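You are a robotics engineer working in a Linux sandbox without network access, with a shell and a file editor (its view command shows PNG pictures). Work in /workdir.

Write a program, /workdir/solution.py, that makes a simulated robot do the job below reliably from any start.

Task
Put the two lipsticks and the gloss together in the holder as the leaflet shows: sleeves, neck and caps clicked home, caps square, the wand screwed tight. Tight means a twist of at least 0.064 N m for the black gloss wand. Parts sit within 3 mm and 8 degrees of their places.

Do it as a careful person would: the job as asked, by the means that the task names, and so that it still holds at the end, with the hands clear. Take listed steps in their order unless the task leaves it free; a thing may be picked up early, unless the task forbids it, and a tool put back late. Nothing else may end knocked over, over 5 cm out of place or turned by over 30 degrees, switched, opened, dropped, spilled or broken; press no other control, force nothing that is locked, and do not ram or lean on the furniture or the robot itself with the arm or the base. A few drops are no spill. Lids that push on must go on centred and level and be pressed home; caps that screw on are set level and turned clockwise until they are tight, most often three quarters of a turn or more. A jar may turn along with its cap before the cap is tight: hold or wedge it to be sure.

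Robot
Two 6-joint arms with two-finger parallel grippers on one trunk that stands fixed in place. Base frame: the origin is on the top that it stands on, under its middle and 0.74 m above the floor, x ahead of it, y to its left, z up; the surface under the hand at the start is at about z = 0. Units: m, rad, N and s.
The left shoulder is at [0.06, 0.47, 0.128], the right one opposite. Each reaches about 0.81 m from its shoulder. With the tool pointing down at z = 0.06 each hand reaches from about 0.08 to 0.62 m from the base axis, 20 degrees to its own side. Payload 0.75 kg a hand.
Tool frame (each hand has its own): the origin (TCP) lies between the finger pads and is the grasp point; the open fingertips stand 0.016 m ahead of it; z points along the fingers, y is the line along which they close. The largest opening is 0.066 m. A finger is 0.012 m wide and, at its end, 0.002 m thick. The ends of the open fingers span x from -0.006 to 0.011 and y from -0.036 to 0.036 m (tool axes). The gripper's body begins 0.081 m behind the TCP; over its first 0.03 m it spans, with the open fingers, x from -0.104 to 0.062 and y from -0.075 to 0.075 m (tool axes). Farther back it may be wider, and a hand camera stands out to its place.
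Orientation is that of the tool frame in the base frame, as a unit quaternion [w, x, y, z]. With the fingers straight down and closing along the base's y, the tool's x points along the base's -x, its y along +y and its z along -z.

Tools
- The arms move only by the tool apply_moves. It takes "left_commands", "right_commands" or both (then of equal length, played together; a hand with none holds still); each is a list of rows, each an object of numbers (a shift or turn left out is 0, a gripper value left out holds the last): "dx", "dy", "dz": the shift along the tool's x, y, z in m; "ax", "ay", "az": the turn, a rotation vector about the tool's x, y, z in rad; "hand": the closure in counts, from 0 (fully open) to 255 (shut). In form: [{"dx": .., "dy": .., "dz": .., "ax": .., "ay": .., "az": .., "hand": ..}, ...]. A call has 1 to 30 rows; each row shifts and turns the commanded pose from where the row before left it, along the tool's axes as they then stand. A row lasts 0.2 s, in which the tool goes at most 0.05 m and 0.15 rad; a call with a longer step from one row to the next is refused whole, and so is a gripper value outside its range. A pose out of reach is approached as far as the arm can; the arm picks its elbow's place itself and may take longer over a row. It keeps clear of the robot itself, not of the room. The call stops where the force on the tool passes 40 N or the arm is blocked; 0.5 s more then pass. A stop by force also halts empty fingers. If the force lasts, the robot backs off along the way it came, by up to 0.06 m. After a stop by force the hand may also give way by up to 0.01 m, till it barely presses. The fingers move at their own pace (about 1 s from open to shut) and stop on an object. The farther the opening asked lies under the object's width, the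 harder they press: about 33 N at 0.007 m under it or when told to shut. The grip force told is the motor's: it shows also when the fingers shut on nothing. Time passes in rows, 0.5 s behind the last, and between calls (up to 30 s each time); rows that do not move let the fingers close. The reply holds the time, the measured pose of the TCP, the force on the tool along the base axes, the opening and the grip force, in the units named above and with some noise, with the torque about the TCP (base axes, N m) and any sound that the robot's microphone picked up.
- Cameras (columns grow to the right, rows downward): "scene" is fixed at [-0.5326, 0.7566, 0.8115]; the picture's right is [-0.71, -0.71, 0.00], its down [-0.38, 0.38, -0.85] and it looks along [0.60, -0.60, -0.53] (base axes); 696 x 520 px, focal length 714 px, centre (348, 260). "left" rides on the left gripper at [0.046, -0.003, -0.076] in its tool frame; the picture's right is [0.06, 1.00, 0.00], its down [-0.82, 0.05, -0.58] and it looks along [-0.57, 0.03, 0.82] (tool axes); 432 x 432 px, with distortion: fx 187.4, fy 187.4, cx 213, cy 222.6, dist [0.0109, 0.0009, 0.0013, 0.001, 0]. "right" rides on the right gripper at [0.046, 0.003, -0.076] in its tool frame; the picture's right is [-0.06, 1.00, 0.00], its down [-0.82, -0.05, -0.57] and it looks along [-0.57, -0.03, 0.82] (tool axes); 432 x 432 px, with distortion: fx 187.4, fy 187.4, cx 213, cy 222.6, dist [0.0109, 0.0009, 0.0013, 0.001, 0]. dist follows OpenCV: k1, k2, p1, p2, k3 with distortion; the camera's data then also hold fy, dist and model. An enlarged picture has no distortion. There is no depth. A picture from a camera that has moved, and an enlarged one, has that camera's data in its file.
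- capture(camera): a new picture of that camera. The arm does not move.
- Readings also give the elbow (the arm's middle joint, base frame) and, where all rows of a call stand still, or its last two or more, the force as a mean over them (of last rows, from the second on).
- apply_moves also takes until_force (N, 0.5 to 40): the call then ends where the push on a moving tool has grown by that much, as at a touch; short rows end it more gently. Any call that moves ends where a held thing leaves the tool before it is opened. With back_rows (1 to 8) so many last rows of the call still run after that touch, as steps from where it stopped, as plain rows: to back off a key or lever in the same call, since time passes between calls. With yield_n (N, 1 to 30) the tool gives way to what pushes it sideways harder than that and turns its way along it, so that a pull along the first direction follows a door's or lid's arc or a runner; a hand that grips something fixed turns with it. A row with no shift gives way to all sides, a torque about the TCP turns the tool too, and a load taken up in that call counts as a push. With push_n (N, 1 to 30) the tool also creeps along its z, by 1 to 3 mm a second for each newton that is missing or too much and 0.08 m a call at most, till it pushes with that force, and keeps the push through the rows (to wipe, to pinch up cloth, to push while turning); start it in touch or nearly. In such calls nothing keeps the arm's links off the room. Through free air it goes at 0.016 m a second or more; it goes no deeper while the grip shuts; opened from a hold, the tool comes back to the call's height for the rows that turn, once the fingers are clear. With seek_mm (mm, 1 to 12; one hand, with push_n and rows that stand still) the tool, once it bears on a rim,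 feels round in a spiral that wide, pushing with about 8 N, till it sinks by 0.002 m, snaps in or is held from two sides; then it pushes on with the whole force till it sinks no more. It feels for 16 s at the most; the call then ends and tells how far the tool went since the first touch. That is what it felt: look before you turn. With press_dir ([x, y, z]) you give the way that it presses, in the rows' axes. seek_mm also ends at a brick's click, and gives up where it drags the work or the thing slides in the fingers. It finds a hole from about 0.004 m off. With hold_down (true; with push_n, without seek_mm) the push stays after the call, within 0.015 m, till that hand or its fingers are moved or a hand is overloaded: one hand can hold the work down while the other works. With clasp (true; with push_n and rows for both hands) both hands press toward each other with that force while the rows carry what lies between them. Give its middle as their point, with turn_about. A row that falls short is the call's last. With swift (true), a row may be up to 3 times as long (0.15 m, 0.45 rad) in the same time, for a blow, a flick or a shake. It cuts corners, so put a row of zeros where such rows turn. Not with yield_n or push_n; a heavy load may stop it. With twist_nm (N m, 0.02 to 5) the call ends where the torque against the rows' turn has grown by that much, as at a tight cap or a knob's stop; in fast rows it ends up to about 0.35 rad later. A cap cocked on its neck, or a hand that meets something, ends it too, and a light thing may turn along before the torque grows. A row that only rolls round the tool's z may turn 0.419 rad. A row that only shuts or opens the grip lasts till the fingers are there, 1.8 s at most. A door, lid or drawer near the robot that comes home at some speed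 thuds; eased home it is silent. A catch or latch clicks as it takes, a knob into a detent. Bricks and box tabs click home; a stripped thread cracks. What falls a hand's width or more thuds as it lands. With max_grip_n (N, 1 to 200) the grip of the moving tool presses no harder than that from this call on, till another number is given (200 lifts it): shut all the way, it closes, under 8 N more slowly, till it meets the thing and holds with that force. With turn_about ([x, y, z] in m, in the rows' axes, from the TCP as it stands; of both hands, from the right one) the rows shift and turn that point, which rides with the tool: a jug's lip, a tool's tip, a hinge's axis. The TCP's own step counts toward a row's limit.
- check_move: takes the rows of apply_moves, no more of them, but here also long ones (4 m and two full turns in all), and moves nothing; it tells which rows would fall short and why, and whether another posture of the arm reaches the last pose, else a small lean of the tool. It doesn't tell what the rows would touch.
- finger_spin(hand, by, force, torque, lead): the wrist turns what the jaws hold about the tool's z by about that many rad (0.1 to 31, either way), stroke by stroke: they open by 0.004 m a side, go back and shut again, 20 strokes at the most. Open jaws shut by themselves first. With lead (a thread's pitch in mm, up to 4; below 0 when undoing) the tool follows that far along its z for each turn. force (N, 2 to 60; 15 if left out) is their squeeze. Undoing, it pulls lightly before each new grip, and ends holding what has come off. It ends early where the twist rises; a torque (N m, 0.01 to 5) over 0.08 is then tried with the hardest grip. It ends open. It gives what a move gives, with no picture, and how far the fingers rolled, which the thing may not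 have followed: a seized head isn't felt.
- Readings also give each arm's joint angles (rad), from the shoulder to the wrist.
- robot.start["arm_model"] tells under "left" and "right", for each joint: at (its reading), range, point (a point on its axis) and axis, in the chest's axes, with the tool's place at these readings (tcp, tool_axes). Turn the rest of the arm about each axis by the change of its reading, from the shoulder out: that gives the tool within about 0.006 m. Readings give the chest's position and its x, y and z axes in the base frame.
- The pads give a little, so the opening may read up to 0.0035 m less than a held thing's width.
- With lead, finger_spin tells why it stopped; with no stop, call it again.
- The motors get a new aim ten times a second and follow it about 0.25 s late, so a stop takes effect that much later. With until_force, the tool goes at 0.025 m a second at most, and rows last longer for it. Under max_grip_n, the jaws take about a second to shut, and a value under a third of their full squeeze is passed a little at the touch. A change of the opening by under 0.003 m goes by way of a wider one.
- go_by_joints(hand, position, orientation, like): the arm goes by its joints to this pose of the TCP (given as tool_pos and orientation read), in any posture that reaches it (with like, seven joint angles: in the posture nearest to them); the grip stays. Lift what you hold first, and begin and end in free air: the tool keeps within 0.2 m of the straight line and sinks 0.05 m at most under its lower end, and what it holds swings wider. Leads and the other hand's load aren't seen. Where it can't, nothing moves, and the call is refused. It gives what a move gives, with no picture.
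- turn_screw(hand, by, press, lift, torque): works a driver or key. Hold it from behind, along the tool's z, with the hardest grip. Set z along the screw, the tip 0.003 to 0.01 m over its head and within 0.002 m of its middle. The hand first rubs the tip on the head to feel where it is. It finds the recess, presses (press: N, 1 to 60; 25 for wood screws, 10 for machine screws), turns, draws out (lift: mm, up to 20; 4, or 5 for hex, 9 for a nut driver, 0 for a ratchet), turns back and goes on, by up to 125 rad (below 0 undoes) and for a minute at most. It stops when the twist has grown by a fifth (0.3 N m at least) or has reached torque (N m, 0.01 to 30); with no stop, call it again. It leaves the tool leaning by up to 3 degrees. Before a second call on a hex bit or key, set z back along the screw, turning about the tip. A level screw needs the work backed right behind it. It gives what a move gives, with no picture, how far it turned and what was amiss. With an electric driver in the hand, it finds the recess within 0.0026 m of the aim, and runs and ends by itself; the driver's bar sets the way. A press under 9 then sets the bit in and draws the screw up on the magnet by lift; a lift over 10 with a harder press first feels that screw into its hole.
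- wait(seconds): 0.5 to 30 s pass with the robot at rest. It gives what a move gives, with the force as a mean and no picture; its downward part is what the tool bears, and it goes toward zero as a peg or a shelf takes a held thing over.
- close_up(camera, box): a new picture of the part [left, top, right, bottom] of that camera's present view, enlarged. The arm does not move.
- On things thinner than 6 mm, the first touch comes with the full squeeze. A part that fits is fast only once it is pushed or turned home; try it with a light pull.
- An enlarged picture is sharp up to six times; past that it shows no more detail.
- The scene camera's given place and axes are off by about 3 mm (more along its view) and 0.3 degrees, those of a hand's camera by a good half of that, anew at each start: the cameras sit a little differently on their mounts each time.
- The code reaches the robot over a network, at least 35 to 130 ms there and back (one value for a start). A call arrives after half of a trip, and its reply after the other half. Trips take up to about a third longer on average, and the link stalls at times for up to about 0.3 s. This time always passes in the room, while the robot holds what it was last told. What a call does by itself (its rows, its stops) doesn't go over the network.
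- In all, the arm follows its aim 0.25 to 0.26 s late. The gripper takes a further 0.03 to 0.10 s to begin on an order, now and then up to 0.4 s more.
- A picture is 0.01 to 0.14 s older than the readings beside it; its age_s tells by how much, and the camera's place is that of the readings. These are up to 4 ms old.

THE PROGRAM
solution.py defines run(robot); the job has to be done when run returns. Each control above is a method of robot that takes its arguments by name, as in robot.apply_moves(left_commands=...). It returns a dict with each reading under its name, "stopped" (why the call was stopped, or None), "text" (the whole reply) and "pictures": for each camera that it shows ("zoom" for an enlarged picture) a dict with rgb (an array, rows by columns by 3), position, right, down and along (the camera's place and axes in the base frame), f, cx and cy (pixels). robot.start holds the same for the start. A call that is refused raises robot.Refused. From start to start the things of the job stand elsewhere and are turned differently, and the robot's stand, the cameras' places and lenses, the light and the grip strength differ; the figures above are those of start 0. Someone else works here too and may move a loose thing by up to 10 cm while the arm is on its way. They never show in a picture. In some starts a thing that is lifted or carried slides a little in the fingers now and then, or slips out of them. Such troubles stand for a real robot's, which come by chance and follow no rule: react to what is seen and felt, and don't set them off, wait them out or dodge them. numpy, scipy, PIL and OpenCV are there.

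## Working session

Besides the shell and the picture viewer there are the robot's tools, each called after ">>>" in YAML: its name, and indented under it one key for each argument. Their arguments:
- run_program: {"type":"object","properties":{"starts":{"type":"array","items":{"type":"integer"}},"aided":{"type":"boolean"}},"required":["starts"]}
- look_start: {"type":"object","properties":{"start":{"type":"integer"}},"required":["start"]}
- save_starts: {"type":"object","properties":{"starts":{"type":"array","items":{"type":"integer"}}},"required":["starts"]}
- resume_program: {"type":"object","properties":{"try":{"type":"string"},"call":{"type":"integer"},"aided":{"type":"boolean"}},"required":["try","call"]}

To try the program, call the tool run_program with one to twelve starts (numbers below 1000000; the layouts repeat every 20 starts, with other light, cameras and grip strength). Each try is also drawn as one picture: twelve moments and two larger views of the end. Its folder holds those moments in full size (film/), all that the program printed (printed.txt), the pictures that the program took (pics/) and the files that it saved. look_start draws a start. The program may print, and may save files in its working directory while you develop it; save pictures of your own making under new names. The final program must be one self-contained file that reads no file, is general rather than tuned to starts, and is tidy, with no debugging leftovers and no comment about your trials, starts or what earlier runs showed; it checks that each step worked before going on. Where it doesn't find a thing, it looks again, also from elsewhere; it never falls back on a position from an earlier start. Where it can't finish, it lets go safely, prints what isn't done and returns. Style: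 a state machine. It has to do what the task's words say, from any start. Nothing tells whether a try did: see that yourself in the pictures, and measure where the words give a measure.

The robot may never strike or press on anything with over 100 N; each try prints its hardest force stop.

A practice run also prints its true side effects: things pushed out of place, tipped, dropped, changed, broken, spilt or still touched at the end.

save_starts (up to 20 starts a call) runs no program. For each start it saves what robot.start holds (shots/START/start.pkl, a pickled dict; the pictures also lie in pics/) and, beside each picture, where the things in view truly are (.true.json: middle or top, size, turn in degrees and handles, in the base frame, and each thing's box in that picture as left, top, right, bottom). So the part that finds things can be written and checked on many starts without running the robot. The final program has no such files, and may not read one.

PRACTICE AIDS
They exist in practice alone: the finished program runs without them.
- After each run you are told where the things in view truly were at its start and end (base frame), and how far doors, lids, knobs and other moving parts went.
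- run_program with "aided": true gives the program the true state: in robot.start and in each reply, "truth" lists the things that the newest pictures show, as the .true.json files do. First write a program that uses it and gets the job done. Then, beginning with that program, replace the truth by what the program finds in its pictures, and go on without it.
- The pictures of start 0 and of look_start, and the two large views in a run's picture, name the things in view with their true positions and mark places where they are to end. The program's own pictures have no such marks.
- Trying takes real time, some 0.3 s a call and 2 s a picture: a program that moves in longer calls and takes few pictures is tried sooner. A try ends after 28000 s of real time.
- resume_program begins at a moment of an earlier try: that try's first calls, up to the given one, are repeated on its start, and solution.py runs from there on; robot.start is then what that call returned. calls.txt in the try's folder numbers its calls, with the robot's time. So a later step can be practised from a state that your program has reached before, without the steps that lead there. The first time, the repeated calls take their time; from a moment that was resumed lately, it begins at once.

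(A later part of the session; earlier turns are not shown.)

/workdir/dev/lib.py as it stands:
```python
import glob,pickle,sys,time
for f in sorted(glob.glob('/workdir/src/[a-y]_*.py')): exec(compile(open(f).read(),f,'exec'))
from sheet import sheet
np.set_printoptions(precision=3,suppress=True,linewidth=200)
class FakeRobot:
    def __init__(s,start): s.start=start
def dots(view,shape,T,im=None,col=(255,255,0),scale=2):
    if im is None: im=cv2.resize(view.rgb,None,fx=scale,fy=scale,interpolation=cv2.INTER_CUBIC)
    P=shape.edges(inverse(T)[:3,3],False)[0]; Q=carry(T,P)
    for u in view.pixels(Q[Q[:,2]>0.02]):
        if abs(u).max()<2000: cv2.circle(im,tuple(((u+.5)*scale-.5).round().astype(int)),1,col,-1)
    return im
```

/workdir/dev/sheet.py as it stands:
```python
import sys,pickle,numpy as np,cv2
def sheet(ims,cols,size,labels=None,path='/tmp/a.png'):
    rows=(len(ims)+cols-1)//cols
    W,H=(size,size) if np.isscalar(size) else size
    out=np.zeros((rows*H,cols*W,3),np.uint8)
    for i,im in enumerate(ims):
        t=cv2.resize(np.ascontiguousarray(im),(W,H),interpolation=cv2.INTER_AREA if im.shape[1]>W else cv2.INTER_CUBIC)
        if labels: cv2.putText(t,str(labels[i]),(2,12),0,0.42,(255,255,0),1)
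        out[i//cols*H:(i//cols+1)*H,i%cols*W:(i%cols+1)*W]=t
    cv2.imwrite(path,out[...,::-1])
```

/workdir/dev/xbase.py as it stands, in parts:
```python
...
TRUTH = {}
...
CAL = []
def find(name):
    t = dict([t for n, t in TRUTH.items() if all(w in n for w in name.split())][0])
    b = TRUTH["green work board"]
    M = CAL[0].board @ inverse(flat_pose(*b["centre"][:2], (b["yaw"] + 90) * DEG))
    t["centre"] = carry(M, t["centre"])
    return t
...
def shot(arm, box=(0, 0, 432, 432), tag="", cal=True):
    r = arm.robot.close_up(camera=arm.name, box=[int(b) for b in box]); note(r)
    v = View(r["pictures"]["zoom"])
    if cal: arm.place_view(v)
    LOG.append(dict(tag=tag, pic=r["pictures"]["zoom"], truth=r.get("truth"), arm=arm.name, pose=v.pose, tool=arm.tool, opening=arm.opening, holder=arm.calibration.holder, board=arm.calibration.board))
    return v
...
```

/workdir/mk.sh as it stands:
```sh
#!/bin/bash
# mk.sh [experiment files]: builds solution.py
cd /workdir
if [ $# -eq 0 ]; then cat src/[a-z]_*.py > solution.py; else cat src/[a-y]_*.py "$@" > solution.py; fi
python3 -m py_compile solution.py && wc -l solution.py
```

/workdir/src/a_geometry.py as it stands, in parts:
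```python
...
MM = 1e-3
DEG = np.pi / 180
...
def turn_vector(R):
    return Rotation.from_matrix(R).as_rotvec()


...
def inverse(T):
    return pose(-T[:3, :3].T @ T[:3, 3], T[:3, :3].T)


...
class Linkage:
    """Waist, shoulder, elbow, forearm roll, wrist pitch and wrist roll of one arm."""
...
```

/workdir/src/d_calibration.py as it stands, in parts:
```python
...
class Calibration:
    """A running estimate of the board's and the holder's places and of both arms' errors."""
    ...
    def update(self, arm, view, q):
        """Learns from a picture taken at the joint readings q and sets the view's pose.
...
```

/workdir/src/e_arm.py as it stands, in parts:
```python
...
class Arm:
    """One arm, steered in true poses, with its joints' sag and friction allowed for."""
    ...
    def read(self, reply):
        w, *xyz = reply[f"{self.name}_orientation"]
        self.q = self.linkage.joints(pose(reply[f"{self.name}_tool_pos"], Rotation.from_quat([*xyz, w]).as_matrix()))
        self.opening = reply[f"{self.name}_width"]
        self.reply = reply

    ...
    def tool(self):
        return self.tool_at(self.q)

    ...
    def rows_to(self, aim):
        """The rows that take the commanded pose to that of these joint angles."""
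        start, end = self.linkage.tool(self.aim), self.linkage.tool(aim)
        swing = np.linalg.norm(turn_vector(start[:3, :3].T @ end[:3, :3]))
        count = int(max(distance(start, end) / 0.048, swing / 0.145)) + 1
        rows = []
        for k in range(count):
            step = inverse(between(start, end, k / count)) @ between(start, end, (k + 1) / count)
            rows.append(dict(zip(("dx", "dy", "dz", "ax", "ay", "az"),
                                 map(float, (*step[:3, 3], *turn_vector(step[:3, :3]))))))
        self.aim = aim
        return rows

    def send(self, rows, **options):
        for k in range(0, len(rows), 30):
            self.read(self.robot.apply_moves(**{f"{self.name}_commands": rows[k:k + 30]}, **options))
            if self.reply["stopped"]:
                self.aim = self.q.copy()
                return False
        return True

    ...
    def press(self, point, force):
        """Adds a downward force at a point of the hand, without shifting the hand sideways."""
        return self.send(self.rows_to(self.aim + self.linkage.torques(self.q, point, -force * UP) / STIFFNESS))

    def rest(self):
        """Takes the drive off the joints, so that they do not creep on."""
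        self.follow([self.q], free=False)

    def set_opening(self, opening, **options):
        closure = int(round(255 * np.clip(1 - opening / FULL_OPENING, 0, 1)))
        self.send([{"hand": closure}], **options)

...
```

>>> run_program:
  starts: [9]
  aided: true

```text
start 9: the program ran to its end; ended at 258 s after 126 calls; force stops 0; side effects: gloss wand is still touched; picture: runs/011_start9/film.png
truly, at the start (base frame, m): garnet lipstick case middle [0.188, 0.07, 0.02], turned -36.0 degrees; garnet lipstick bullet middle [0.444, 0.023, 0.018], turned 106.0 degrees; petal lipstick case middle [0.383, -0.012, 0.02], turned -32.0 degrees; petal lipstick bullet middle [0.381, -0.084, 0.026], turned 132.0 degrees; coral gloss tube middle [0.365, -0.273, 0.041], turned 158.0 degrees; gold twist sleeve middle [0.416, 0.268, 0.024], turned 42.0 degrees; garnet lipstick cap middle [0.396, 0.107, 0.034], turned -46.0 degrees; silver twist sleeve middle [0.407, 0.048, 0.032], turned -87.0 degrees; petal lipstick cap middle [0.191, 0.121, 0.034], turned 122.0 degrees; white wiper neck middle [0.436, -0.017, 0.011], turned -164.0 degrees; black gloss wand middle [0.38, -0.225, 0.06], turned 90.0 degrees; steel lipstick holder middle [0.29, -0.01, 0.019], turned -90.0 degrees; green work board middle [0.3, -0.01, 0.035], turned -90.0 degrees; lip set leaflet middle [0.565, -0.01, 0.133], turned -90.0 degrees; white wash cloth middle [0.255, -0.442, 0.019]
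truly, at the end (base frame, m): garnet lipstick case middle [0.188, 0.07, 0.02], turned -36.0 degrees; garnet lipstick bullet middle [0.444, 0.023, 0.018], turned 106.0 degrees; petal lipstick case middle [0.383, -0.012, 0.02], turned -32.0 degrees; petal lipstick bullet middle [0.381, -0.084, 0.026], turned 132.0 degrees; coral gloss tube middle [0.29, -0.068, 0.051], turned 178.0 degrees; gold twist sleeve middle [0.416, 0.268, 0.024], turned 42.0 degrees; garnet lipstick cap middle [0.396, 0.107, 0.034], turned -46.0 degrees; silver twist sleeve middle [0.407, 0.048, 0.032], turned -87.0 degrees; petal lipstick cap middle [0.191, 0.121, 0.034], turned 122.0 degrees; white wiper neck middle [0.291, -0.068, 0.087], turned -152.0 degrees; black gloss wand middle [0.29, -0.068, 0.081], turned -170.0 degrees; steel lipstick holder middle [0.29, -0.01, 0.019], turned -90.0 degrees; green work board middle [0.3, -0.01, 0.035], turned -90.0 degrees; lip set leaflet middle [0.565, -0.01, 0.133], turned -90.0 degrees; white wash cloth middle [0.255, -0.442, 0.019]
 0.126]
dict_keys(['stopped', 'text', 'time_s', 'left_tool_pos', 'left_orientation', 'left_ft_force', 'left_ft_torque', 'left_width', 'left_grip_force', 'left_joint angles', 'left_elbow', 'right_tool_pos', 'right_orientation', 'right_ft_force', 'right_ft_torque', 'right_width', 'right_grip_force', 'right_joint angles', 'right_elbow', "right joints allow a turn about the tool's z of", 'chest position', 'chest axes', 'truth', 'pictures'])
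spin tip [287.59 -65.95 102.43] w 28.8 g 0.2 F [0.3, -1.2, 3.5] t 136.6 None ['fingers rolled: 1.501', 'strokes: 2']
[-0.11, -0.02, 0.01] [1.045, 0.391, 0.0, 1.393, 0.021, 1.358, 2.536]
gloss wand: [287.69 -69.99  82.  ] yaw 5.0 tilt 0 z [0.038, 0.126] wiper neck: [287.69 -69.99  87.  ] yaw -151.0 tilt 0 z [0.076, 0.098] coral tube: [287.69 -69.99  51.  ] yaw 180.0 tilt 0 z [0.018, 0.084]
spin tip [285.78 -66.94 103.34] w 30.0 g 0.1 F [-1.2, -1.0, 0.7] t 157.5 None ['fingers rolled: 1.501', 'strokes: 2']
[-0.03, -0.03, -0.02] [1.04, 0.393, 0.0, 1.386, 0.033, 1.368, 1.925]
gloss wand: [287.69 -69.99  81.  ] yaw -80.0 tilt 0 z [0.037, 0.125] wiper neck: [287.69 -69.99  87.  ] yaw -153.0 tilt 0 z [0.076, 0.098] coral tube: [287.69 -69.99  51.  ] yaw 178.0 tilt 0 z [0.018, 0.084]
spin tip [289.24 -65.9  104.18] w 17.6 g 14.4 F [0.0, -2.1, 0.1] t 184.7 the arm has no room for the strokes ['fingers rolled: 0.75', 'strokes: 4']
[0.24, -0.15, 0.04] [1.038, 0.393, 0.0, 1.382, 0.033, 1.37, 2.805]
gloss wand: [287.69 -69.99  81.  ] yaw -120.0 tilt 0 z [0.037, 0.125] wiper neck: [287.69 -69.99  87.  ] yaw -153.0 tilt 0 z [0.076, 0.098] coral tube: [287.69 -69.99  51.  ] yaw 178.0 tilt 0 z [0.018, 0.084]
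spin tip [291.45 -67.24 104.41] w 17.7 g 15.4 F [2.6, 5.3, 2.8] t 221.9 the arm has no room for the strokes ['fingers rolled: 0.925', 'strokes: 4']
[-0.24, 0.1, 0.01] [1.028, 0.394, 0.0, 1.381, 0.047, 1.374, 3.061]
gloss wand: [288.69 -69.99  81.  ] yaw -170.0 tilt 1 z [0.037, 0.125] wiper neck: [288.69 -69.99  87.  ] yaw -153.0 tilt 1 z [0.076, 0.099] coral tube: [288.69 -69.99  51.  ] yaw 178.0 tilt 1 z [0.018, 0.084]
spin tip [289.91 -65.37 105.16] w 17.6 g 15.6 F [1.5, 1.0, 0.3] t 257.8 the arm has no room for the strokes ['fingers rolled: 0.07', 'strokes: 4']
[0.12, -0.11, 0.03] [1.031, 0.394, 0.0, 1.377, 0.045, 1.372, 2.782]
gloss wand: [287.69 -69.99  81.  ] yaw -170.0 tilt 1 z [0.037, 0.125] wiper neck: [288.69 -69.99  87.  ] yaw -152.0 tilt 1 z [0.076, 0.098] coral tube: [287.69 -69.99  51.  ] yaw 178.0 tilt 1 z [0.018, 0.084]
```

```bash
cd /workdir; cut -c1-330 runs/011_start9/printed.txt | head -75
```

```text
at coral tube tip [ 363.02 -275.17   59.92] w 33.0 g 0.0 F [0.9, 1.6, -2.6] t 31.9 None []
shut tip [ 363.21 -275.33   60.01] w 18.3 g 26.0 F [0.9, 1.4, 0.3] t 33.1 None []
lifted tip [ 363.61 -275.2   128.39] w 18.3 g 25.4 F [0.0, 0.4, -6.1] t 35.0 None []
coral tube: [ 362.63 -275.27  110.  ] yaw 158.0 tilt 1 z [0.077, 0.143] expected foot [ 362.84 -274.87   76.48]
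PUT coral tube (1.5, 0)
    [-0.67  0.41] z 32.9 [2.9, 6.0, 2.0] 
    [-0.09 -0.02] z 32.2 [0.6, 0.0, 3.8] 
    [-0.26 -0.6 ] z 30.3 [-1.7, -1.0, 3.0] 
    [0.19 0.3 ] z 29.0 [1.7, 4.2, 6.1] 
    [-0.21 -0.47] z 26.1 [1.9, 1.0, 4.2] 
    [-0.32 -0.41] z 22.5 [1.3, 2.1, 4.4] 
    [-0.23 -0.05] z 19.0 [1.9, 0.9, 4.2] 
    [-0.44  0.38] z 18.3 [1.9, 6.0, 8.4] 
coral tube: [287.4  -70.31  51.  ] yaw -180.0 tilt 1 z [0.018, 0.084]
END coral tube: [287.59 -70.16  51.  ] yaw -180.0 tilt 0 z [0.018, 0.084]
at wiper neck tip [433.76 -19.    15.22] w 31.4 g 0.0 F [-9.1, -10.0, 0.2] t 67.0 None []
shut tip [434.57 -17.65  15.52] w 11.6 g 26.4 F [3.3, 3.4, 5.5] t 68.2 None []
lifted tip [434.73 -17.38  79.35] w 11.6 g 25.7 F [-0.4, -0.2, -6.2] t 70.0 None []
wiper neck: [433.48 -17.85  75.  ] yaw -164.0 tilt 0 z [0.064, 0.086] expected foot [434.72 -17.36  64.13]
PUT wiper neck (0, 0)
    [-0.51  0.5 ] z 88.1 [-0.3, 1.8, 4.5] 
    [-0.24  0.41] z 86.4 [-0.3, 1.8, 3.8] 
    [0.29 0.66] z 84.5 [2.8, 5.2, 2.3] 
    [0.2  0.74] z 83.7 [0.6, -0.3, 1.9] 
    [-0.22  0.05] z 82.1 [0.5, 1.4, 4.5] 
    [-0.48 -0.12] z 80.9 [1.1, 1.9, 4.9] 
    [-0.38 -0.84] z 78.0 [-1.8, -3.0, 5.2] 
    [0.43 1.05] z 76.9 [-1.4, -1.6, 8.4] snap
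  press 3 [0.99 2.29] z 76.7 [3.7, 4.0, 13.8] 
  press 3 [0.59 1.48] z 76.6 [4.1, 7.2, 17.8] 
  press 3 [0.48 0.68] z 76.3 [1.9, 4.1, 16.2] 
wiper neck: [286.54 -70.11  87.  ] yaw -149.0 tilt 1 z [0.076, 0.098]
END wiper neck: [287.54 -70.15  87.  ] yaw -149.0 tilt 0 z [0.076, 0.098]
at gloss wand tip [ 373.98 -226.77   86.07] w 33.2 g 0.0 F [-3.2, -3.7, -4.3] t 104.2 None []
shut tip [ 374.19 -226.47   87.27] w 17.4 g 26.3 F [-4.0, -4.5, -0.2] t 105.4 None []
lifted tip [ 374.51 -226.44  154.72] w 17.4 g 26.5 F [0.4, -0.4, -6.6] t 107.3 None []
gloss wand: [ 377.78 -227.02  128.  ] yaw 90.0 tilt 0 z [0.084, 0.172] expected foot [ 378.09 -226.85   84.64]
PUT gloss wand (0, 0)
    [-0.78 -0.28] z 101.2 [-3.6, -5.5, -2.2] 
    [0.11 0.09] z 98.6 [7.0, 13.2, 3.9] 
    [ 0.11 -0.11] z 97.3 [7.7, 13.5, 3.2] 
    [0.2  0.05] z 94.8 [8.3, 14.2, 4.7] 
    [ 0.26 -0.18] z 90.0 [8.7, 13.0, 3.5] 
    [-0.05 -0.77] z 84.5 [2.7, 5.4, 3.3] 
    [0.11 0.07] z 80.6 [1.6, 4.5, 3.8] 
    [0.2  0.34] z 77.3 [0.7, 4.0, 4.6] 
    [ 0.2  -0.82] z 75.4 [1.1, 1.6, 4.2] 
    [0.66 0.36] z 73.4 [1.9, 1.6, 5.1] 
    [-0.16  0.56] z 69.8 [0.0, 1.6, 4.0] 
    [ 0.78 -0.69] z 64.2 [6.2, 9.7, 2.6] 
    [0.24 0.36] z 61.5 [5.4, 5.8, 3.8] 
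    [-0.85 -0.26] z 55.4 [0.5, 1.2, 4.4] 
    [0.04 0.09] z 52.3 [0.2, 2.6, 4.5] 
    [0.48 0.17] z 50.2 [3.6, 6.2, 3.6] 
    [-0.62 -0.17] z 43.6 [-0.3, 1.9, 3.8] 
    [ 0.05 -0.38] z 39.4 [-3.9, -7.1, 1.3] 
    [ 0.15 -0.28] z 39.3 [-2.2, -5.0, 6.4] 
    [0.61 0.78] z 39.4 [-0.2, -0.6, 10.9] 
gloss wand: [287.69 -69.99  82.  ] yaw 90.0 tilt 0 z [0.038, 0.126]
dict_keys(['stopped', 'text', 'time_s', 'left_tool_pos', 'left_orientation', 'left_ft_force', 'left_ft_torque', 'left_width', 'left_grip_force', 'left_joint angles', 'left_elbow', 'right_tool_pos', 'right_orientation', 'right_ft_force', 'right_ft_torque', 'right_width', 'right_grip_force', 'right_joint angles', 'right_elbow', "r
spin tip [287.59 -65.95 102.43] w 28.8 g 0.2 F [0.3, -1.2, 3.5] t 136.6 None ['fingers rolled: 1.501', 'strokes: 2']
[-0.11, -0.02, 0.01] [1.045, 0.391, 0.0, 1.393, 0.021, 1.358, 2.536]
gloss wand: [287.69 -69.99  82.  ] yaw 5.0 tilt 0 z [0.038, 0.126] wiper neck: [287.69 -69.99  87.  ] yaw -151.0 tilt 0 z [0.076, 0.098] coral tube: [287.69 -69.99  51.  ] yaw 180.0 tilt 0 z [0.018, 0.084]
spin tip [285.78 -66.94 103.34] w 30.0 g 0.1 F [-1.2, -1.0, 0.7] t 157.5 None ['fingers rolled: 1.501', 'strokes: 2']
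[-0.03, -0.03, -0.02] [1.04, 0.393, 0.0, 1.386, 0.033, 1.368, 1.925]
gloss wand: [287.69 -69.99  81.  ] yaw -80.0 tilt 0 z [0.037, 0.125] wiper neck: [287.69 -69.99  87.  ] yaw -153.0 tilt 0 z [0.076, 0.098] coral tube: [287.69 -69.99  51.  ] yaw 178.0 tilt 0 z [0.018, 0.084]
spin tip [289.24 -65.9  104.18] w 17.6 g 14.4 F [0.0, -2.1, 0.1] t 184.7 the arm has no room for the strokes ['fingers rolled: 0.75', 'strokes: 4']
[0.24, -0.15, 0.04] [1.038, 0.393, 0.0, 1.382, 0.033, 1.37, 2.805]
gloss wand: [287.69 -69.99  81.  ] yaw -120.0 tilt 0 z [0.037, 0.125] wiper neck: [287.69 -69.99  87.  ] yaw -153.0 tilt 0 z [0.076, 0.098] coral tube: [287.69 -69.99  51.  ] yaw 178.0 tilt 0 z [0.018, 0.084]
spin tip [291.45 -67.24 104.41] w 17.7 g 15.4 F [2.6, 5.3, 2.8] t 221.9 the arm has no room for the strokes ['fingers rolled: 0.925', 'strokes: 4']
[-0.24, 0.1, 0.01] [1.028, 0.394, 0.0, 1.381, 0.047, 1.374, 3.061]
gloss wand: [288.69 -69.99  81.  ] yaw -170.0 tilt 1 z [0.037, 0.125] wiper neck: [288.69 -69.99  87.  ] yaw -153.0 tilt 1 z [0.076, 0.099] coral tube: [288.69 -69.99  51.  ] yaw 178.0 tilt 1 z [0.018, 0.084]
spin tip [289.91 -65.37 105.16] w 17.6 g 15.6 F [1.5, 1.0, 0.3] t 257.8 the arm has no room for the strokes ['fingers rolled: 0.07', 'strokes: 4']
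[0.12, -0.11, 0.03] [1.031, 0.394, 0.0, 1.377, 0.045, 1.372, 2.782]
gloss wand: [287.69 -69.99  81.  ] yaw -170.0 tilt 1 z [0.037, 0.125] wiper neck: [288.69 -69.99  87.  ] yaw -152.0 tilt 1 z [0.076, 0.098] coral tube: [287.69 -69.99  51.  ] yaw 178.0 tilt 1 z [0.018, 0.084]
```

```bash
cd /workdir; grep -n -B4 -A1 -m1 finger_spin runs/011_start9/calls.txt; cat >> dev/xbase.py <<'E'
def thaw(robot, blob):
    import base64
    d = pickle.loads(base64.b64decode(blob))
    cal = Calibration(); CAL.append(cal); cal.x, cal.covariance = d["x"], d["P"]; TRUTH.update(d["truth"])
    arms = {}
    r = robot.wait(seconds=0.5)
    for h in ("left", "right"):
        a = arms[h] = Arm.__new__(Arm); a.robot, a.name, a.calibration = robot, h, cal
        a.linkage = Linkage(d[h][0]); a.mount = d[h][1]; a.read(r); a.aim = d[h][2] if d[h][2] is not None else a.q
    return cal, arms, d["extra"]
E
cd dev; python3 - <<'E'
from lib import *
import base64
x,P,aim,G=pickle.load(open('../runs/011_start9/state.pkl','rb'))
st=pickle.load(open('../shots/9/start.pkl','rb')); cal=Calibration(); A={h:Arm(FakeRobot(st),h,cal) for h in('left','right')}
L=pickle.load(open('../runs/011_start9/log.pkl','rb')); T={}
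for l in L:
    for t in l['truth']: T[t['name']]=t
d=dict(x=x,P=P,truth=T,extra=G,left=(A['left'].linkage.shoulder,A['left'].mount,None),right=(A['right'].linkage.shoulder,A['right'].mount,aim))
open('blob.py','w').write('BLOB=%r\n'%base64.b64encode(pickle.dumps(d)))
E
cat > ex9.py <<'E'
def run(robot):
    cal, arms, G = thaw(robot, BLOB); R = arms["right"]
    def state(tag):
        r = R.reply
        print(tag, "q6 %.1f lag %.2f" % (R.q[5] / DEG, (R.aim[5] - R.q[5]) / DEG), "Tz", r["right_ft_torque"][2], "Fz", r["right_ft_force"][2], "z %.1f" % (R.tool[2, 3] / MM), "w %.1f g %.1f" % (R.opening / MM, r["right_grip_force"]), [l for l in r["text"].split("\n") if "heard" in l], r["stopped"])
    def roll(a):
        R.send(R.rows_to(R.aim + [0, 0, 0, 0, 0, a * DEG]))
    def truth():
        shot(R, (113, 70, 313, 270), "spin", cal=False); t = find("gloss wand"); print("   wand", t["yaw"], t["foot_top_z"], "neck", find("wiper neck")["yaw"])
    R.press(R.tool[:3, 3], -4); state("start")
    R.set_opening(0.028); q = R.aim[5] / DEG; roll(-150 - q); state("back")
    R.set_opening(0, max_grip_n=8); state("shut"); truth()
    for k in range(11):
        roll(20); state("roll")
    truth()
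    for k in range(12):
        roll(5); state("roll")
    truth()
    for grip in (14, 20, 200):
        R.set_opening(0.028); roll(-40); R.set_opening(0, max_grip_n=grip); state("shut")
        for k in range(8):
            roll(2 if k < 5 else 8); state("roll")
        truth()
E
cd ..; ./mk.sh dev/xbase.py dev/blob.py dev/ex9.py
```

```text
113-113 126.9 s apply_moves
114-114 127.7 s apply_moves
115-115 128.6 s apply_moves
116-116 128.7 s close_up
117:117 136.6 s finger_spin
118-118 136.7 s close_up
741 solution.py
```

>>> resume_program:
  try: "011_start9"
  call: 115
  aided: true

```text
start 9: the program ran to its end; ended at 190 s after 67 calls; force stops 0; side effects: gloss wand is still touched; picture: runs/012_start9/film.png
truly, at the start (base frame, m): garnet lipstick case middle [0.188, 0.07, 0.02], turned -36.0 degrees; garnet lipstick bullet middle [0.444, 0.023, 0.018], turned 106.0 degrees; petal lipstick case middle [0.383, -0.012, 0.02], turned -32.0 degrees; petal lipstick bullet middle [0.381, -0.084, 0.026], turned 132.0 degrees; coral gloss tube middle [0.365, -0.273, 0.041], turned 158.0 degrees; gold twist sleeve middle [0.416, 0.268, 0.024], turned 42.0 degrees; garnet lipstick cap middle [0.396, 0.107, 0.034], turned -46.0 degrees; silver twist sleeve middle [0.407, 0.048, 0.032], turned -87.0 degrees; petal lipstick cap middle [0.191, 0.121, 0.034], turned 122.0 degrees; white wiper neck middle [0.436, -0.017, 0.011], turned -164.0 degrees; black gloss wand middle [0.38, -0.225, 0.06], turned 90.0 degrees; steel lipstick holder middle [0.29, -0.01, 0.019], turned -90.0 degrees; green work board middle [0.3, -0.01, 0.035], turned -90.0 degrees; lip set leaflet middle [0.565, -0.01, 0.133], turned -90.0 degrees; white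 wash cloth middle [0.255, -0.442, 0.019]
truly, at the end (base frame, m): garnet lipstick case middle [0.188, 0.07, 0.02], turned -36.0 degrees; garnet lipstick bullet middle [0.444, 0.023, 0.018], turned 106.0 degrees; petal lipstick case middle [0.383, -0.012, 0.02], turned -32.0 degrees; petal lipstick bullet middle [0.381, -0.084, 0.026], turned 132.0 degrees; coral gloss tube middle [0.296, -0.069, 0.055], turned -180.0 degrees; gold twist sleeve middle [0.416, 0.268, 0.024], turned 42.0 degrees; garnet lipstick cap middle [0.396, 0.107, 0.034], turned -46.0 degrees; silver twist sleeve middle [0.407, 0.048, 0.032], turned -87.0 degrees; petal lipstick cap middle [0.191, 0.121, 0.034], turned 122.0 degrees; white wiper neck middle [0.304, -0.071, 0.091], turned -120.0 degrees; black gloss wand middle [0.303, -0.07, 0.086], turned 61.0 degrees; steel lipstick holder middle [0.29, -0.01, 0.019], turned -90.0 degrees; green work board middle [0.3, -0.01, 0.035], turned -90.0 degrees; lip set leaflet middle [0.565, -0.01, 0.133], turned -90.0 degrees; white wash cloth middle [0.255, -0.442, 0.019]
0 w 18.4 g 8.4 [] None
roll q6 175.4 lag -70.42 Tz 0.05 Fz 7.4 z 120.0 w 18.4 g 8.1 [] None
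roll q6 175.4 lag -65.37 Tz 0.1 Fz 10.0 z 119.9 w 18.4 g 8.3 [] None
roll q6 175.5 lag -60.45 Tz 0.03 Fz 10.2 z 119.9 w 18.4 g 8.4 [] None
roll q6 175.4 lag -55.40 Tz 0.09 Fz 10.4 z 119.7 w 18.4 g 8.2 [] None
roll q6 175.4 lag -50.36 Tz 0.09 Fz 11.5 z 119.7 w 18.4 g 8.0 [] None
roll q6 175.3 lag -45.33 Tz 0.05 Fz 9.2 z 119.6 w 18.4 g 8.4 [] None
   wand 84.0 [0.037, 0.128] neck -152.0
shut q6 135.4 lag -45.41 Tz 0.0 Fz 2.3 z 117.4 w 18.8 g 12.3 [] None
roll q6 137.0 lag -45.04 Tz 0.13 Fz 6.0 z 117.4 w 18.8 g 12.5 [] None
roll q6 139.2 lag -45.22 Tz 0.11 Fz 6.9 z 117.3 w 18.8 g 12.1 [] None
roll q6 141.1 lag -45.09 Tz 0.13 Fz 8.5 z 117.3 w 18.8 g 11.8 [] None
roll q6 142.7 lag -44.68 Tz 0.09 Fz 6.2 z 117.3 w 18.8 g 12.7 [] None
roll q6 144.7 lag -44.68 Tz 0.08 Fz 6.3 z 117.3 w 18.5 g 12.4 [] None
roll q6 152.7 lag -44.66 Tz 0.08 Fz 4.4 z 117.3 w 18.5 g 11.7 [] None
roll q6 161.1 lag -45.07 Tz 0.06 Fz 8.8 z 117.2 w 18.5 g 12.1 [] None
roll q6 169.0 lag -45.05 Tz 0.02 Fz -0.6 z 117.2 w 18.5 g 11.4 [] None
   wand 55.0 [0.038, 0.128] neck -152.0
shut q6 129.3 lag -45.32 Tz 0.01 Fz 2.3 z 116.8 w 18.4 g 17.7 [] None
roll q6 130.9 lag -44.95 Tz 0.1 Fz 6.4 z 116.8 w 18.4 g 17.1 [] None
roll q6 133.1 lag -45.15 Tz 0.09 Fz 4.2 z 116.8 w 18.3 g 16.8 ['heard: pop'] None
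roll q6 134.9 lag -44.88 Tz 0.01 Fz 3.4 z 116.8 w 18.3 g 17.5 [] None
roll q6 137.1 lag -45.14 Tz 0.09 Fz 3.8 z 116.9 w 18.3 g 16.8 [] None
roll q6 138.9 lag -44.93 Tz 0.11 Fz 4.4 z 116.9 w 18.3 g 17.1 [] None
roll q6 146.9 lag -44.86 Tz 0.08 Fz 4.2 z 117.0 w 18.2 g 16.6 [] None
roll q6 154.8 lag -44.81 Tz 0.08 Fz 3.7 z 117.0 w 18.2 g 16.8 [] None
roll q6 162.7 lag -44.67 Tz 0.02 Fz 2.1 z 117.1 w 18.2 g 16.7 [] None
   wand 23.0 [0.039, 0.13] neck -159.0
shut q6 123.6 lag -45.60 Tz 0.05 Fz 4.0 z 115.9 w 17.7 g 26.6 [] None
roll q6 125.0 lag -44.96 Tz 0.0 Fz -0.4 z 116.2 w 17.7 g 25.9 [] None
roll q6 127.2 lag -45.22 Tz 0.04 Fz 1.9 z 116.2 w 17.7 g 26.3 [] None
roll q6 128.9 lag -44.90 Tz 0.09 Fz 4.3 z 116.2 w 17.7 g 26.7 [] None
roll q6 131.1 lag -45.14 Tz 0.05 Fz 4.7 z 116.1 w 17.7 g 25.2 [] None
roll q6 132.9 lag -44.88 Tz 0.01 Fz -0.1 z 116.6 w 17.7 g 25.9 [] None
roll q6 140.7 lag -44.73 Tz 0.1 Fz 4.7 z 116.5 w 17.7 g 26.1 [] None
roll q6 148.9 lag -44.90 Tz 0.11 Fz 4.7 z 116.5 w 17.7 g 26.0 [] None
roll q6 156.8 lag -44.80 Tz 0.13 Fz 4.9 z 116.7 w 17.7 g 25.9 [] None
   wand 61.0 [0.041, 0.131] neck -120.0
```

```bash
cd /workdir; ls runs | tail -1; cut -c1-200 runs/012*/printed.txt | head -36
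```

```text
012_start9
start q6 59.7 lag -0.12 Tz 0.0 Fz 14.4 z 125.6 w 17.4 g 26.2 [] None
back q6 175.1 lag -325.13 Tz 0.01 Fz 1.5 z 120.4 w 27.7 g 0.0 [] None
shut q6 175.4 lag -325.42 Tz -0.03 Fz 0.3 z 120.1 w 18.1 g 7.8 [] None
   wand 89.0 [0.038, 0.126] neck -152.0
roll q6 175.4 lag -305.43 Tz 0.01 Fz 2.9 z 120.0 w 18.1 g 7.8 [] None
roll q6 175.3 lag -285.30 Tz -0.01 Fz 2.2 z 120.0 w 18.1 g 7.8 [] None
roll q6 175.3 lag -265.35 Tz 0.06 Fz 1.8 z 120.1 w 18.1 g 7.4 [] None
roll q6 175.4 lag -245.35 Tz -0.01 Fz 4.2 z 120.1 w 18.1 g 7.0 [] None
roll q6 175.3 lag -225.35 Tz 0.03 Fz 3.3 z 120.0 w 18.1 g 7.6 [] None
roll q6 175.3 lag -205.28 Tz -0.01 Fz 3.2 z 120.0 w 18.1 g 6.9 [] None
roll q6 175.3 lag -185.33 Tz 0.02 Fz 4.3 z 120.1 w 18.1 g 7.0 [] None
roll q6 175.3 lag -165.28 Tz -0.01 Fz 4.0 z 120.1 w 18.1 g 7.3 [] None
roll q6 175.3 lag -145.30 Tz 0.01 Fz 4.4 z 120.0 w 18.1 g 7.6 [] None
roll q6 175.3 lag -125.26 Tz 0.01 Fz 3.8 z 120.0 w 18.1 g 7.7 [] None
roll q6 175.2 lag -105.23 Tz 0.03 Fz 4.4 z 120.1 w 18.1 g 7.6 [] None
   wand 88.0 [0.038, 0.127] neck -153.0
roll q6 175.2 lag -100.16 Tz 0.01 Fz 4.8 z 120.0 w 18.2 g 7.1 [] None
roll q6 175.1 lag -95.13 Tz 0.09 Fz 8.3 z 120.1 w 18.2 g 8.4 [] None
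roll q6 175.1 lag -90.15 Tz 0.06 Fz 8.2 z 119.9 w 18.3 g 8.0 [] None
roll q6 175.4 lag -85.38 Tz 0.07 Fz 5.5 z 119.9 w 18.3 g 8.2 [] None
roll q6 175.3 lag -80.34 Tz 0.08 Fz 7.8 z 120.0 w 18.3 g 8.5 [] None
roll q6 175.4 lag -75.38 Tz 0.05 Fz 9.0 z 120.0 w 18.4 g 8.4 [] None
roll q6 175.4 lag -70.42 Tz 0.05 Fz 7.4 z 120.0 w 18.4 g 8.1 [] None
roll q6 175.4 lag -65.37 Tz 0.1 Fz 10.0 z 119.9 w 18.4 g 8.3 [] None
roll q6 175.5 lag -60.45 Tz 0.03 Fz 10.2 z 119.9 w 18.4 g 8.4 [] None
roll q6 175.4 lag -55.40 Tz 0.09 Fz 10.4 z 119.7 w 18.4 g 8.2 [] None
roll q6 175.4 lag -50.36 Tz 0.09 Fz 11.5 z 119.7 w 18.4 g 8.0 [] None
roll q6 175.3 lag -45.33 Tz 0.05 Fz 9.2 z 119.6 w 18.4 g 8.4 [] None
   wand 84.0 [0.037, 0.128] neck -152.0
shut q6 135.4 lag -45.41 Tz 0.0 Fz 2.3 z 117.4 w 18.8 g 12.3 [] None
roll q6 137.0 lag -45.04 Tz 0.13 Fz 6.0 z 117.4 w 18.8 g 12.5 [] None
roll q6 139.2 lag -45.22 Tz 0.11 Fz 6.9 z 117.3 w 18.8 g 12.1 [] None
roll q6 141.1 lag -45.09 Tz 0.13 Fz 8.5 z 117.3 w 18.8 g 11.8 [] None
roll q6 142.7 lag -44.68 Tz 0.09 Fz 6.2 z 117.3 w 18.8 g 12.7 [] None
roll q6 144.7 lag -44.68 Tz 0.08 Fz 6.3 z 117.3 w 18.5 g 12.4 [] None
roll q6 152.7 lag -44.66 Tz 0.08 Fz 4.4 z 117.3 w 18.5 g 11.7 [] None
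```

```bash
cd /workdir; python3 - <<'E'
s=open('src/e_arm.py').read()
a=s.index('        start, end = self.linkage.tool(self.aim)'); b=s.index('        self.aim = aim\n')
s=s[:a]+'''        count = int(np.abs(aim - self.aim).max() / 0.14)
        while True:
            count += 1
            poses = [self.linkage.tool(q) for q in np.linspace(self.aim, aim, count + 1)]
            steps = [inverse(A) @ B for A, B in itertools.pairwise(poses)]
            steps = np.array([[*step[:3, 3], *turn_vector(step[:3, :3])] for step in steps])
            if (np.linalg.norm(steps.reshape(-1, 2, 3), axis=2) < (0.049, 0.148)).all():
                break
'''+s[b:]
s=s.replace('''        self.aim = aim
        return rows
''','''        self.aim = aim
        return [dict(zip(("dx", "dy", "dz", "ax", "ay", "az"), step)) for step in steps.tolist()]
''')
open('src/e_arm.py','w').write(s)
s=open('dev/ex9.py').read()
s=s.replace("R.press(R.tool[:3, 3], -4); state(\"start\")","R.rest(); state(\"start\")")
open('dev/ex9.py','w').write(s)
E
./mk.sh dev/xbase.py dev/blob.py dev/ex9.py
```

```text
741 solution.py
```

>>> resume_program:
  try: "011_start9"
  call: 115
  aided: true

```text
start 9: the program ran to its end; ended at 195 s after 67 calls; force stops 0; side effects: gloss wand is still touched; picture: runs/013_start9/film.png
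truly, at the start (base frame, m): garnet lipstick case middle [0.188, 0.07, 0.02], turned -36.0 degrees; garnet lipstick bullet middle [0.444, 0.023, 0.018], turned 106.0 degrees; petal lipstick case middle [0.383, -0.012, 0.02], turned -32.0 degrees; petal lipstick bullet middle [0.381, -0.084, 0.026], turned 132.0 degrees; coral gloss tube middle [0.365, -0.273, 0.041], turned 158.0 degrees; gold twist sleeve middle [0.416, 0.268, 0.024], turned 42.0 degrees; garnet lipstick cap middle [0.396, 0.107, 0.034], turned -46.0 degrees; silver twist sleeve middle [0.407, 0.048, 0.032], turned -87.0 degrees; petal lipstick cap middle [0.191, 0.121, 0.034], turned 122.0 degrees; white wiper neck middle [0.436, -0.017, 0.011], turned -164.0 degrees; black gloss wand middle [0.38, -0.225, 0.06], turned 90.0 degrees; steel lipstick holder middle [0.29, -0.01, 0.019], turned -90.0 degrees; green work board middle [0.3, -0.01, 0.035], turned -90.0 degrees; lip set leaflet middle [0.565, -0.01, 0.133], turned -90.0 degrees; white wash cloth middle [0.255, -0.442, 0.019]
truly, at the end (base frame, m): garnet lipstick case middle [0.188, 0.07, 0.02], turned -36.0 degrees; garnet lipstick bullet middle [0.444, 0.023, 0.018], turned 106.0 degrees; petal lipstick case middle [0.383, -0.012, 0.02], turned -32.0 degrees; petal lipstick bullet middle [0.381, -0.084, 0.026], turned 132.0 degrees; coral gloss tube middle [0.29, -0.067, 0.051], turned 178.0 degrees; gold twist sleeve middle [0.416, 0.268, 0.024], turned 42.0 degrees; garnet lipstick cap middle [0.396, 0.107, 0.034], turned -46.0 degrees; silver twist sleeve middle [0.407, 0.048, 0.032], turned -87.0 degrees; petal lipstick cap middle [0.191, 0.121, 0.034], turned 122.0 degrees; white wiper neck middle [0.29, -0.066, 0.087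], turned -154.0 degrees; black gloss wand middle [0.29, -0.066, 0.08], turned 71.0 degrees; steel lipstick holder middle [0.29, -0.01, 0.019], turned -90.0 degrees; green work board middle [0.3, -0.01, 0.035], turned -90.0 degrees; lip set leaflet middle [0.565, -0.01, 0.133], turned -90.0 degrees; white wash cloth middle [0.255, -0.442, 0.019]
2 Fz 1.6 z 122.6 w 18.5 g 7.2 [] None
roll q6 99.8 lag 0.18 Tz 0.06 Fz 1.7 z 122.5 w 18.5 g 7.0 [] None
roll q6 105.0 lag 0.01 Tz 0.02 Fz 3.5 z 122.4 w 18.5 g 7.3 [] None
roll q6 109.8 lag 0.16 Tz 0.05 Fz 3.9 z 122.3 w 18.5 g 7.4 [] None
roll q6 114.8 lag 0.18 Tz 0.02 Fz 1.9 z 122.3 w 18.5 g 7.1 [] None
roll q6 119.7 lag 0.30 Tz 0.04 Fz 2.8 z 122.2 w 18.5 g 8.0 [] None
roll q6 125.0 lag -0.03 Tz 0.03 Fz 1.4 z 122.3 w 18.5 g 8.0 [] None
roll q6 129.7 lag 0.34 Tz 0.03 Fz 1.1 z 121.9 w 18.5 g 7.3 [] None
   wand 170.0 [0.037, 0.125] neck -154.0
shut q6 90.4 lag -0.39 Tz 0.0 Fz 0.0 z 122.0 w 17.8 g 12.6 [] None
roll q6 92.2 lag -0.18 Tz 0.03 Fz 0.2 z 122.1 w 17.8 g 12.6 [] None
roll q6 94.0 lag 0.02 Tz 0.04 Fz 1.2 z 122.0 w 17.8 g 11.5 [] None
roll q6 95.9 lag 0.05 Tz 0.01 Fz 2.4 z 121.9 w 17.8 g 12.4 [] None
roll q6 97.9 lag 0.13 Tz 0.05 Fz 2.8 z 121.8 w 17.8 g 12.2 [] None
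roll q6 99.8 lag 0.17 Tz 0.04 Fz 3.0 z 121.8 w 17.8 g 12.4 [] None
roll q6 107.9 lag 0.12 Tz 0.03 Fz 2.5 z 121.8 w 17.8 g 12.1 [] None
roll q6 115.7 lag 0.35 Tz 0.05 Fz 1.9 z 121.6 w 17.8 g 11.6 [] None
roll q6 123.7 lag 0.28 Tz 0.02 Fz 3.8 z 121.6 w 17.8 g 12.1 [] None
   wand 137.0 [0.036, 0.125] neck -154.0
shut q6 84.4 lag -0.38 Tz 0.02 Fz -0.3 z 121.8 w 17.6 g 17.7 [] None
roll q6 85.8 lag 0.19 Tz 0.06 Fz 1.8 z 121.9 w 17.6 g 17.9 [] None
roll q6 88.0 lag -0.04 Tz 0.04 Fz 0.6 z 121.8 w 17.6 g 17.6 [] None
roll q6 89.7 lag 0.29 Tz 0.06 Fz -0.4 z 121.8 w 17.6 g 17.5 [] None
roll q6 91.7 lag 0.26 Tz 0.02 Fz 0.8 z 121.8 w 17.6 g 18.0 [] None
roll q6 93.8 lag 0.19 Tz 0.01 Fz -1.0 z 121.7 w 17.6 g 17.9 [] None
roll q6 101.6 lag 0.35 Tz 0.03 Fz 0.5 z 121.7 w 17.6 g 17.8 [] None
roll q6 109.7 lag 0.31 Tz 0.01 Fz -0.5 z 121.7 w 17.6 g 18.4 [] None
roll q6 117.7 lag 0.29 Tz 0.08 Fz 4.1 z 121.6 w 17.6 g 18.0 [] None
   wand 104.0 [0.036, 0.125] neck -154.0
shut q6 78.6 lag -0.59 Tz -0.05 Fz 0.3 z 121.6 w 18.0 g 25.8 [] None
roll q6 79.9 lag 0.12 Tz 0.1 Fz 0.8 z 121.6 w 17.9 g 26.3 [] None
roll q6 81.9 lag 0.14 Tz 0.07 Fz -1.4 z 121.6 w 17.9 g 25.8 [] None
roll q6 83.8 lag 0.15 Tz 0.04 Fz -0.3 z 121.6 w 17.9 g 26.7 [] None
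roll q6 86.1 lag -0.13 Tz 0.02 Fz -1.2 z 121.6 w 17.9 g 26.0 [] None
roll q6 87.8 lag 0.21 Tz -0.01 Fz -0.2 z 121.5 w 17.9 g 26.1 [] None
roll q6 95.9 lag 0.09 Tz 0.01 Fz 3.6 z 121.5 w 17.9 g 25.9 [] None
roll q6 103.7 lag 0.35 Tz 0.1 Fz 3.3 z 121.4 w 17.9 g 26.2 [] None
roll q6 111.5 lag 0.52 Tz 0.06 Fz 2.7 z 121.4 w 17.9 g 25.5 [] None
   wand 71.0 [0.036, 0.124] neck -154.0
```

```bash
cd /workdir; ls runs | tail -1; cut -c1-200 runs/013*/printed.txt | head -24
```

```text
013_start9
start q6 59.7 lag -0.11 Tz -0.03 Fz 4.3 z 125.7 w 17.4 g 25.5 [] None
back q6 -149.6 lag -0.37 Tz 0.01 Fz 3.9 z 124.2 w 27.7 g 0.0 [] None
shut q6 -149.9 lag -0.11 Tz 0.0 Fz 0.0 z 123.6 w 18.3 g 6.0 [] None
   wand 90.0 [0.038, 0.127] neck -152.0
roll q6 -130.6 lag 0.57 Tz 0.03 Fz 2.4 z 123.5 w 18.3 g 6.4 [] None
roll q6 -110.3 lag 0.30 Tz 0.04 Fz 0.0 z 123.4 w 18.3 g 6.3 [] None
roll q6 -90.1 lag 0.14 Tz 0.02 Fz -0.4 z 123.4 w 18.3 g 6.4 [] None
roll q6 -70.4 lag 0.40 Tz 0.04 Fz -0.3 z 123.3 w 18.3 g 6.4 [] None
roll q6 -50.3 lag 0.33 Tz 0.07 Fz -0.4 z 123.3 w 18.3 g 6.2 [] None
roll q6 -30.2 lag 0.23 Tz 0.04 Fz 0.0 z 123.3 w 18.5 g 7.6 [] None
roll q6 -10.3 lag 0.27 Tz 0.03 Fz -0.2 z 123.2 w 18.5 g 7.1 [] None
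roll q6 9.6 lag 0.45 Tz 0.04 Fz 0.1 z 123.2 w 18.5 g 6.9 [] None
roll q6 30.0 lag 0.04 Tz 0.02 Fz 0.0 z 123.1 w 18.5 g 7.1 [] None
roll q6 49.7 lag 0.30 Tz 0.04 Fz 1.5 z 123.0 w 18.5 g 7.8 [] None
roll q6 69.8 lag 0.16 Tz 0.05 Fz 4.1 z 122.8 w 18.5 g 7.0 [] None
   wand -130.0 [0.037, 0.126] neck -154.0
roll q6 74.9 lag 0.14 Tz 0.03 Fz 1.5 z 122.7 w 18.5 g 7.6 [] None
roll q6 80.1 lag -0.12 Tz 0.01 Fz 0.5 z 122.7 w 18.5 g 6.9 [] None
roll q6 84.7 lag 0.32 Tz 0.07 Fz 2.3 z 122.7 w 18.5 g 7.4 [] None
roll q6 90.0 lag 0.01 Tz 0.01 Fz 0.8 z 122.7 w 18.5 g 7.0 [] None
roll q6 95.0 lag -0.03 Tz 0.02 Fz 1.6 z 122.6 w 18.5 g 7.2 [] None
roll q6 99.8 lag 0.18 Tz 0.06 Fz 1.7 z 122.5 w 18.5 g 7.0 [] None
roll q6 105.0 lag 0.01 Tz 0.02 Fz 3.5 z 122.4 w 18.5 g 7.3 [] None
roll q6 109.8 lag 0.16 Tz 0.05 Fz 3.9 z 122.3 w 18.5 g 7.4 [] None
```

```bash
cd /workdir; cat > dev/ex9.py <<'E'
def run(robot):
    cal, arms, G = thaw(robot, BLOB); R = arms["right"]
    def state(tag):
        r = R.reply
        print(tag, "q6 %.1f lag %.2f" % (R.q[5] / DEG, (R.aim[5] - R.q[5]) / DEG), "Tz", r["right_ft_torque"][2], "Fz", r["right_ft_force"][2], "z %.1f" % (R.tool[2, 3] / MM), "w %.1f g %.1f" % (R.opening / MM, r["right_grip_force"]), [l for l in r["text"].split("\n") if "heard" in l] or "", r["stopped"] or "")
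    def roll(a):
        R.send(R.rows_to(R.aim + [0, 0, 0, 0, 0, a * DEG]))
    def truth():
        shot(R, (113, 70, 313, 270), "spin", cal=False); t = find("gloss wand"); print("   wand", t["yaw"], t["foot_top_z"], "neck", find("wiper neck")["yaw"], "tube", find("coral tube")["yaw"])
    R.rest()
    for stroke in range(4):
        R.set_opening(0.028); roll(-130 - R.aim[5] / DEG); R.set_opening(0, max_grip_n=8); state("shut")
        for k in range(13):
            roll(20)
            if R.reply["right_ft_torque"][2] > 0.09 or k == 12: state("roll"); truth()
            if R.reply["right_ft_torque"][2] > 0.09: break
        if k < 12: break
    for k in range(3): roll(4); state("more")
    truth()
    for grip in (14, 20, 200):
        R.set_opening(0.028); roll(-20 - R.aim[5] / DEG); R.set_opening(0, max_grip_n=grip); state("shut")
        for k in range(7):
            roll(1 if k < 4 else 5); state("roll")
        truth()
E
./mk.sh dev/xbase.py dev/blob.py dev/ex9.py
```

```text
742 solution.py
```

>>> resume_program:
  try: "011_start9"
  call: 115
  aided: true

```text
start 9: the program ran to its end; ended at 229 s after 84 calls; force stops 0; side effects: gloss wand is still touched; picture: runs/014_start9/film.png
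truly, at the start (base frame, m): garnet lipstick case middle [0.188, 0.07, 0.02], turned -36.0 degrees; garnet lipstick bullet middle [0.444, 0.023, 0.018], turned 106.0 degrees; petal lipstick case middle [0.383, -0.012, 0.02], turned -32.0 degrees; petal lipstick bullet middle [0.381, -0.084, 0.026], turned 132.0 degrees; coral gloss tube middle [0.365, -0.273, 0.041], turned 158.0 degrees; gold twist sleeve middle [0.416, 0.268, 0.024], turned 42.0 degrees; garnet lipstick cap middle [0.396, 0.107, 0.034], turned -46.0 degrees; silver twist sleeve middle [0.407, 0.048, 0.032], turned -87.0 degrees; petal lipstick cap middle [0.191, 0.121, 0.034], turned 122.0 degrees; white wiper neck middle [0.436, -0.017, 0.011], turned -164.0 degrees; black gloss wand middle [0.38, -0.225, 0.06], turned 90.0 degrees; steel lipstick holder middle [0.29, -0.01, 0.019], turned -90.0 degrees; green work board middle [0.3, -0.01, 0.035], turned -90.0 degrees; lip set leaflet middle [0.565, -0.01, 0.133], turned -90.0 degrees; white wash cloth middle [0.255, -0.442, 0.019]
truly, at the end (base frame, m): garnet lipstick case middle [0.188, 0.07, 0.02], turned -36.0 degrees; garnet lipstick bullet middle [0.444, 0.023, 0.018], turned 106.0 degrees; petal lipstick case middle [0.383, -0.012, 0.02], turned -32.0 degrees; petal lipstick bullet middle [0.381, -0.084, 0.026], turned 132.0 degrees; coral gloss tube middle [0.29, -0.068, 0.051], turned 178.0 degrees; gold twist sleeve middle [0.416, 0.268, 0.024], turned 42.0 degrees; garnet lipstick cap middle [0.396, 0.107, 0.034], turned -46.0 degrees; silver twist sleeve middle [0.407, 0.048, 0.032], turned -87.0 degrees; petal lipstick cap middle [0.191, 0.121, 0.034], turned 122.0 degrees; white wiper neck middle [0.29, -0.068, 0.087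], turned -155.0 degrees; black gloss wand middle [0.29, -0.068, 0.079], turned 124.0 degrees; steel lipstick holder middle [0.29, -0.01, 0.019], turned -90.0 degrees; green work board middle [0.3, -0.01, 0.035], turned -90.0 degrees; lip set leaflet middle [0.565, -0.01, 0.133], turned -90.0 degrees; white wash cloth middle [0.255, -0.442, 0.019]
shut q6 -130.1 lag 0.07 Tz 0.0 Fz 3.0 z 124.2 w 18.2 g 7.4  
roll q6 129.6 lag 0.43 Tz 0.05 Fz 2.7 z 122.9 w 18.3 g 7.1  
   wand -173.0 [0.037, 0.125] neck -154.0 tube 178.0
shut q6 -129.9 lag -0.15 Tz -0.01 Fz 0.7 z 121.7 w 18.3 g 7.5  
roll q6 129.6 lag 0.38 Tz 0.05 Fz 3.4 z 121.2 w 18.3 g 6.9  
   wand -72.0 [0.036, 0.124] neck -154.0 tube 178.0
shut q6 -130.0 lag -0.01 Tz 0.01 Fz -0.2 z 120.7 w 18.2 g 7.0  
roll q6 -30.4 lag 0.42 Tz 0.1 Fz 2.2 z 120.4 w 18.2 g 6.3  
   wand -170.0 [0.035, 0.123] neck -154.0 tube 178.0
more q6 -26.2 lag 0.21 Tz 0.0 Fz -0.4 z 120.4 w 18.2 g 7.1  
more q6 -21.9 lag -0.08 Tz 0.05 Fz 0.4 z 120.5 w 18.2 g 6.2  
more q6 -18.4 lag 0.36 Tz -0.01 Fz 0.6 z 120.6 w 18.2 g 6.9  
   wand 178.0 [0.035, 0.123] neck -154.0 tube 178.0
shut q6 -19.9 lag -0.11 Tz -0.03 Fz 0.5 z 120.8 w 17.6 g 12.1  
roll q6 -19.0 lag 0.00 Tz 0.02 Fz -0.2 z 120.8 w 17.6 g 12.5  
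roll q6 -18.3 lag 0.27 Tz 0.02 Fz 0.1 z 120.8 w 17.6 g 12.2  
roll q6 -16.9 lag -0.07 Tz 0.08 Fz -0.3 z 120.8 w 17.6 g 12.0  
roll q6 -16.2 lag 0.15 Tz 0.1 Fz -0.5 z 121.0 w 17.6 g 12.5  
roll q6 -11.3 lag 0.34 Tz 0.07 Fz -1.4 z 120.9 w 17.6 g 12.0  
roll q6 -6.1 lag 0.07 Tz 0.04 Fz 0.8 z 121.0 w 17.6 g 12.9  
roll q6 -1.4 lag 0.43 Tz 0.02 Fz -1.2 z 120.9 w 17.6 g 12.2  
   wand 160.0 [0.035, 0.123] neck -155.0 tube 178.0
shut q6 -19.7 lag -0.30 Tz -0.04 Fz -0.9 z 121.2 w 17.6 g 17.6  
roll q6 -19.0 lag -0.04 Tz 0.03 Fz 0.2 z 121.2 w 17.6 g 17.2  
roll q6 -18.3 lag 0.33 Tz 0.07 Fz 0.2 z 121.3 w 17.6 g 17.6  
roll q6 -17.0 lag 0.02 Tz 0.01 Fz 0.0 z 121.3 w 17.6 g 18.0  
roll q6 -16.2 lag 0.19 Tz 0.05 Fz 1.0 z 121.3 w 17.6 g 17.9  
roll q6 -11.0 lag 0.03 Tz 0.02 Fz 0.2 z 121.3 w 17.6 g 17.6  
roll q6 -6.3 lag 0.29 Tz 0.02 Fz 1.8 z 121.3 w 17.6 g 17.7  
roll q6 -1.1 lag 0.07 Tz 0.05 Fz 1.6 z 121.2 w 17.6 g 18.4  
   wand 142.0 [0.035, 0.123] neck -155.0 tube 178.0
shut q6 -19.7 lag -0.32 Tz -0.01 Fz 0.1 z 121.3 w 17.8 g 25.9  
roll q6 -19.5 lag 0.51 Tz 0.01 Fz 0.2 z 121.4 w 17.8 g 26.0  
roll q6 -18.4 lag 0.38 Tz 0.03 Fz 0.4 z 121.5 w 17.8 g 25.6  
roll q6 -17.0 lag -0.02 Tz 0.07 Fz 0.7 z 121.5 w 17.8 g 25.7  
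roll q6 -16.1 lag 0.10 Tz 0.05 Fz -0.4 z 121.5 w 17.8 g 26.2  
roll q6 -11.1 lag 0.13 Tz 0.03 Fz 0.5 z 121.5 w 17.8 g 26.0  
roll q6 -6.3 lag 0.34 Tz 0.07 Fz 1.0 z 121.4 w 17.8 g 26.6  
roll q6 -1.4 lag 0.38 Tz 0.03 Fz 1.5 z 121.3 w 17.8 g 26.2  
   wand 124.0 [0.035, 0.123] neck -155.0 tube 178.0
```

```bash
cd /workdir; sed -i 's/range(4):$/range(7):/; s/> 0.09/> 0.13/g' dev/ex9.py; sed -i 's/if R.reply\["right_ft_torque"\]\[2\] > 0.13 or k == 12:/if R.reply["right_ft_torque"][2] > 0.105 or k == 12:/' dev/ex9.py; ./mk.sh dev/xbase.py dev/blob.py dev/ex9.py
```

```text
742 solution.py
```

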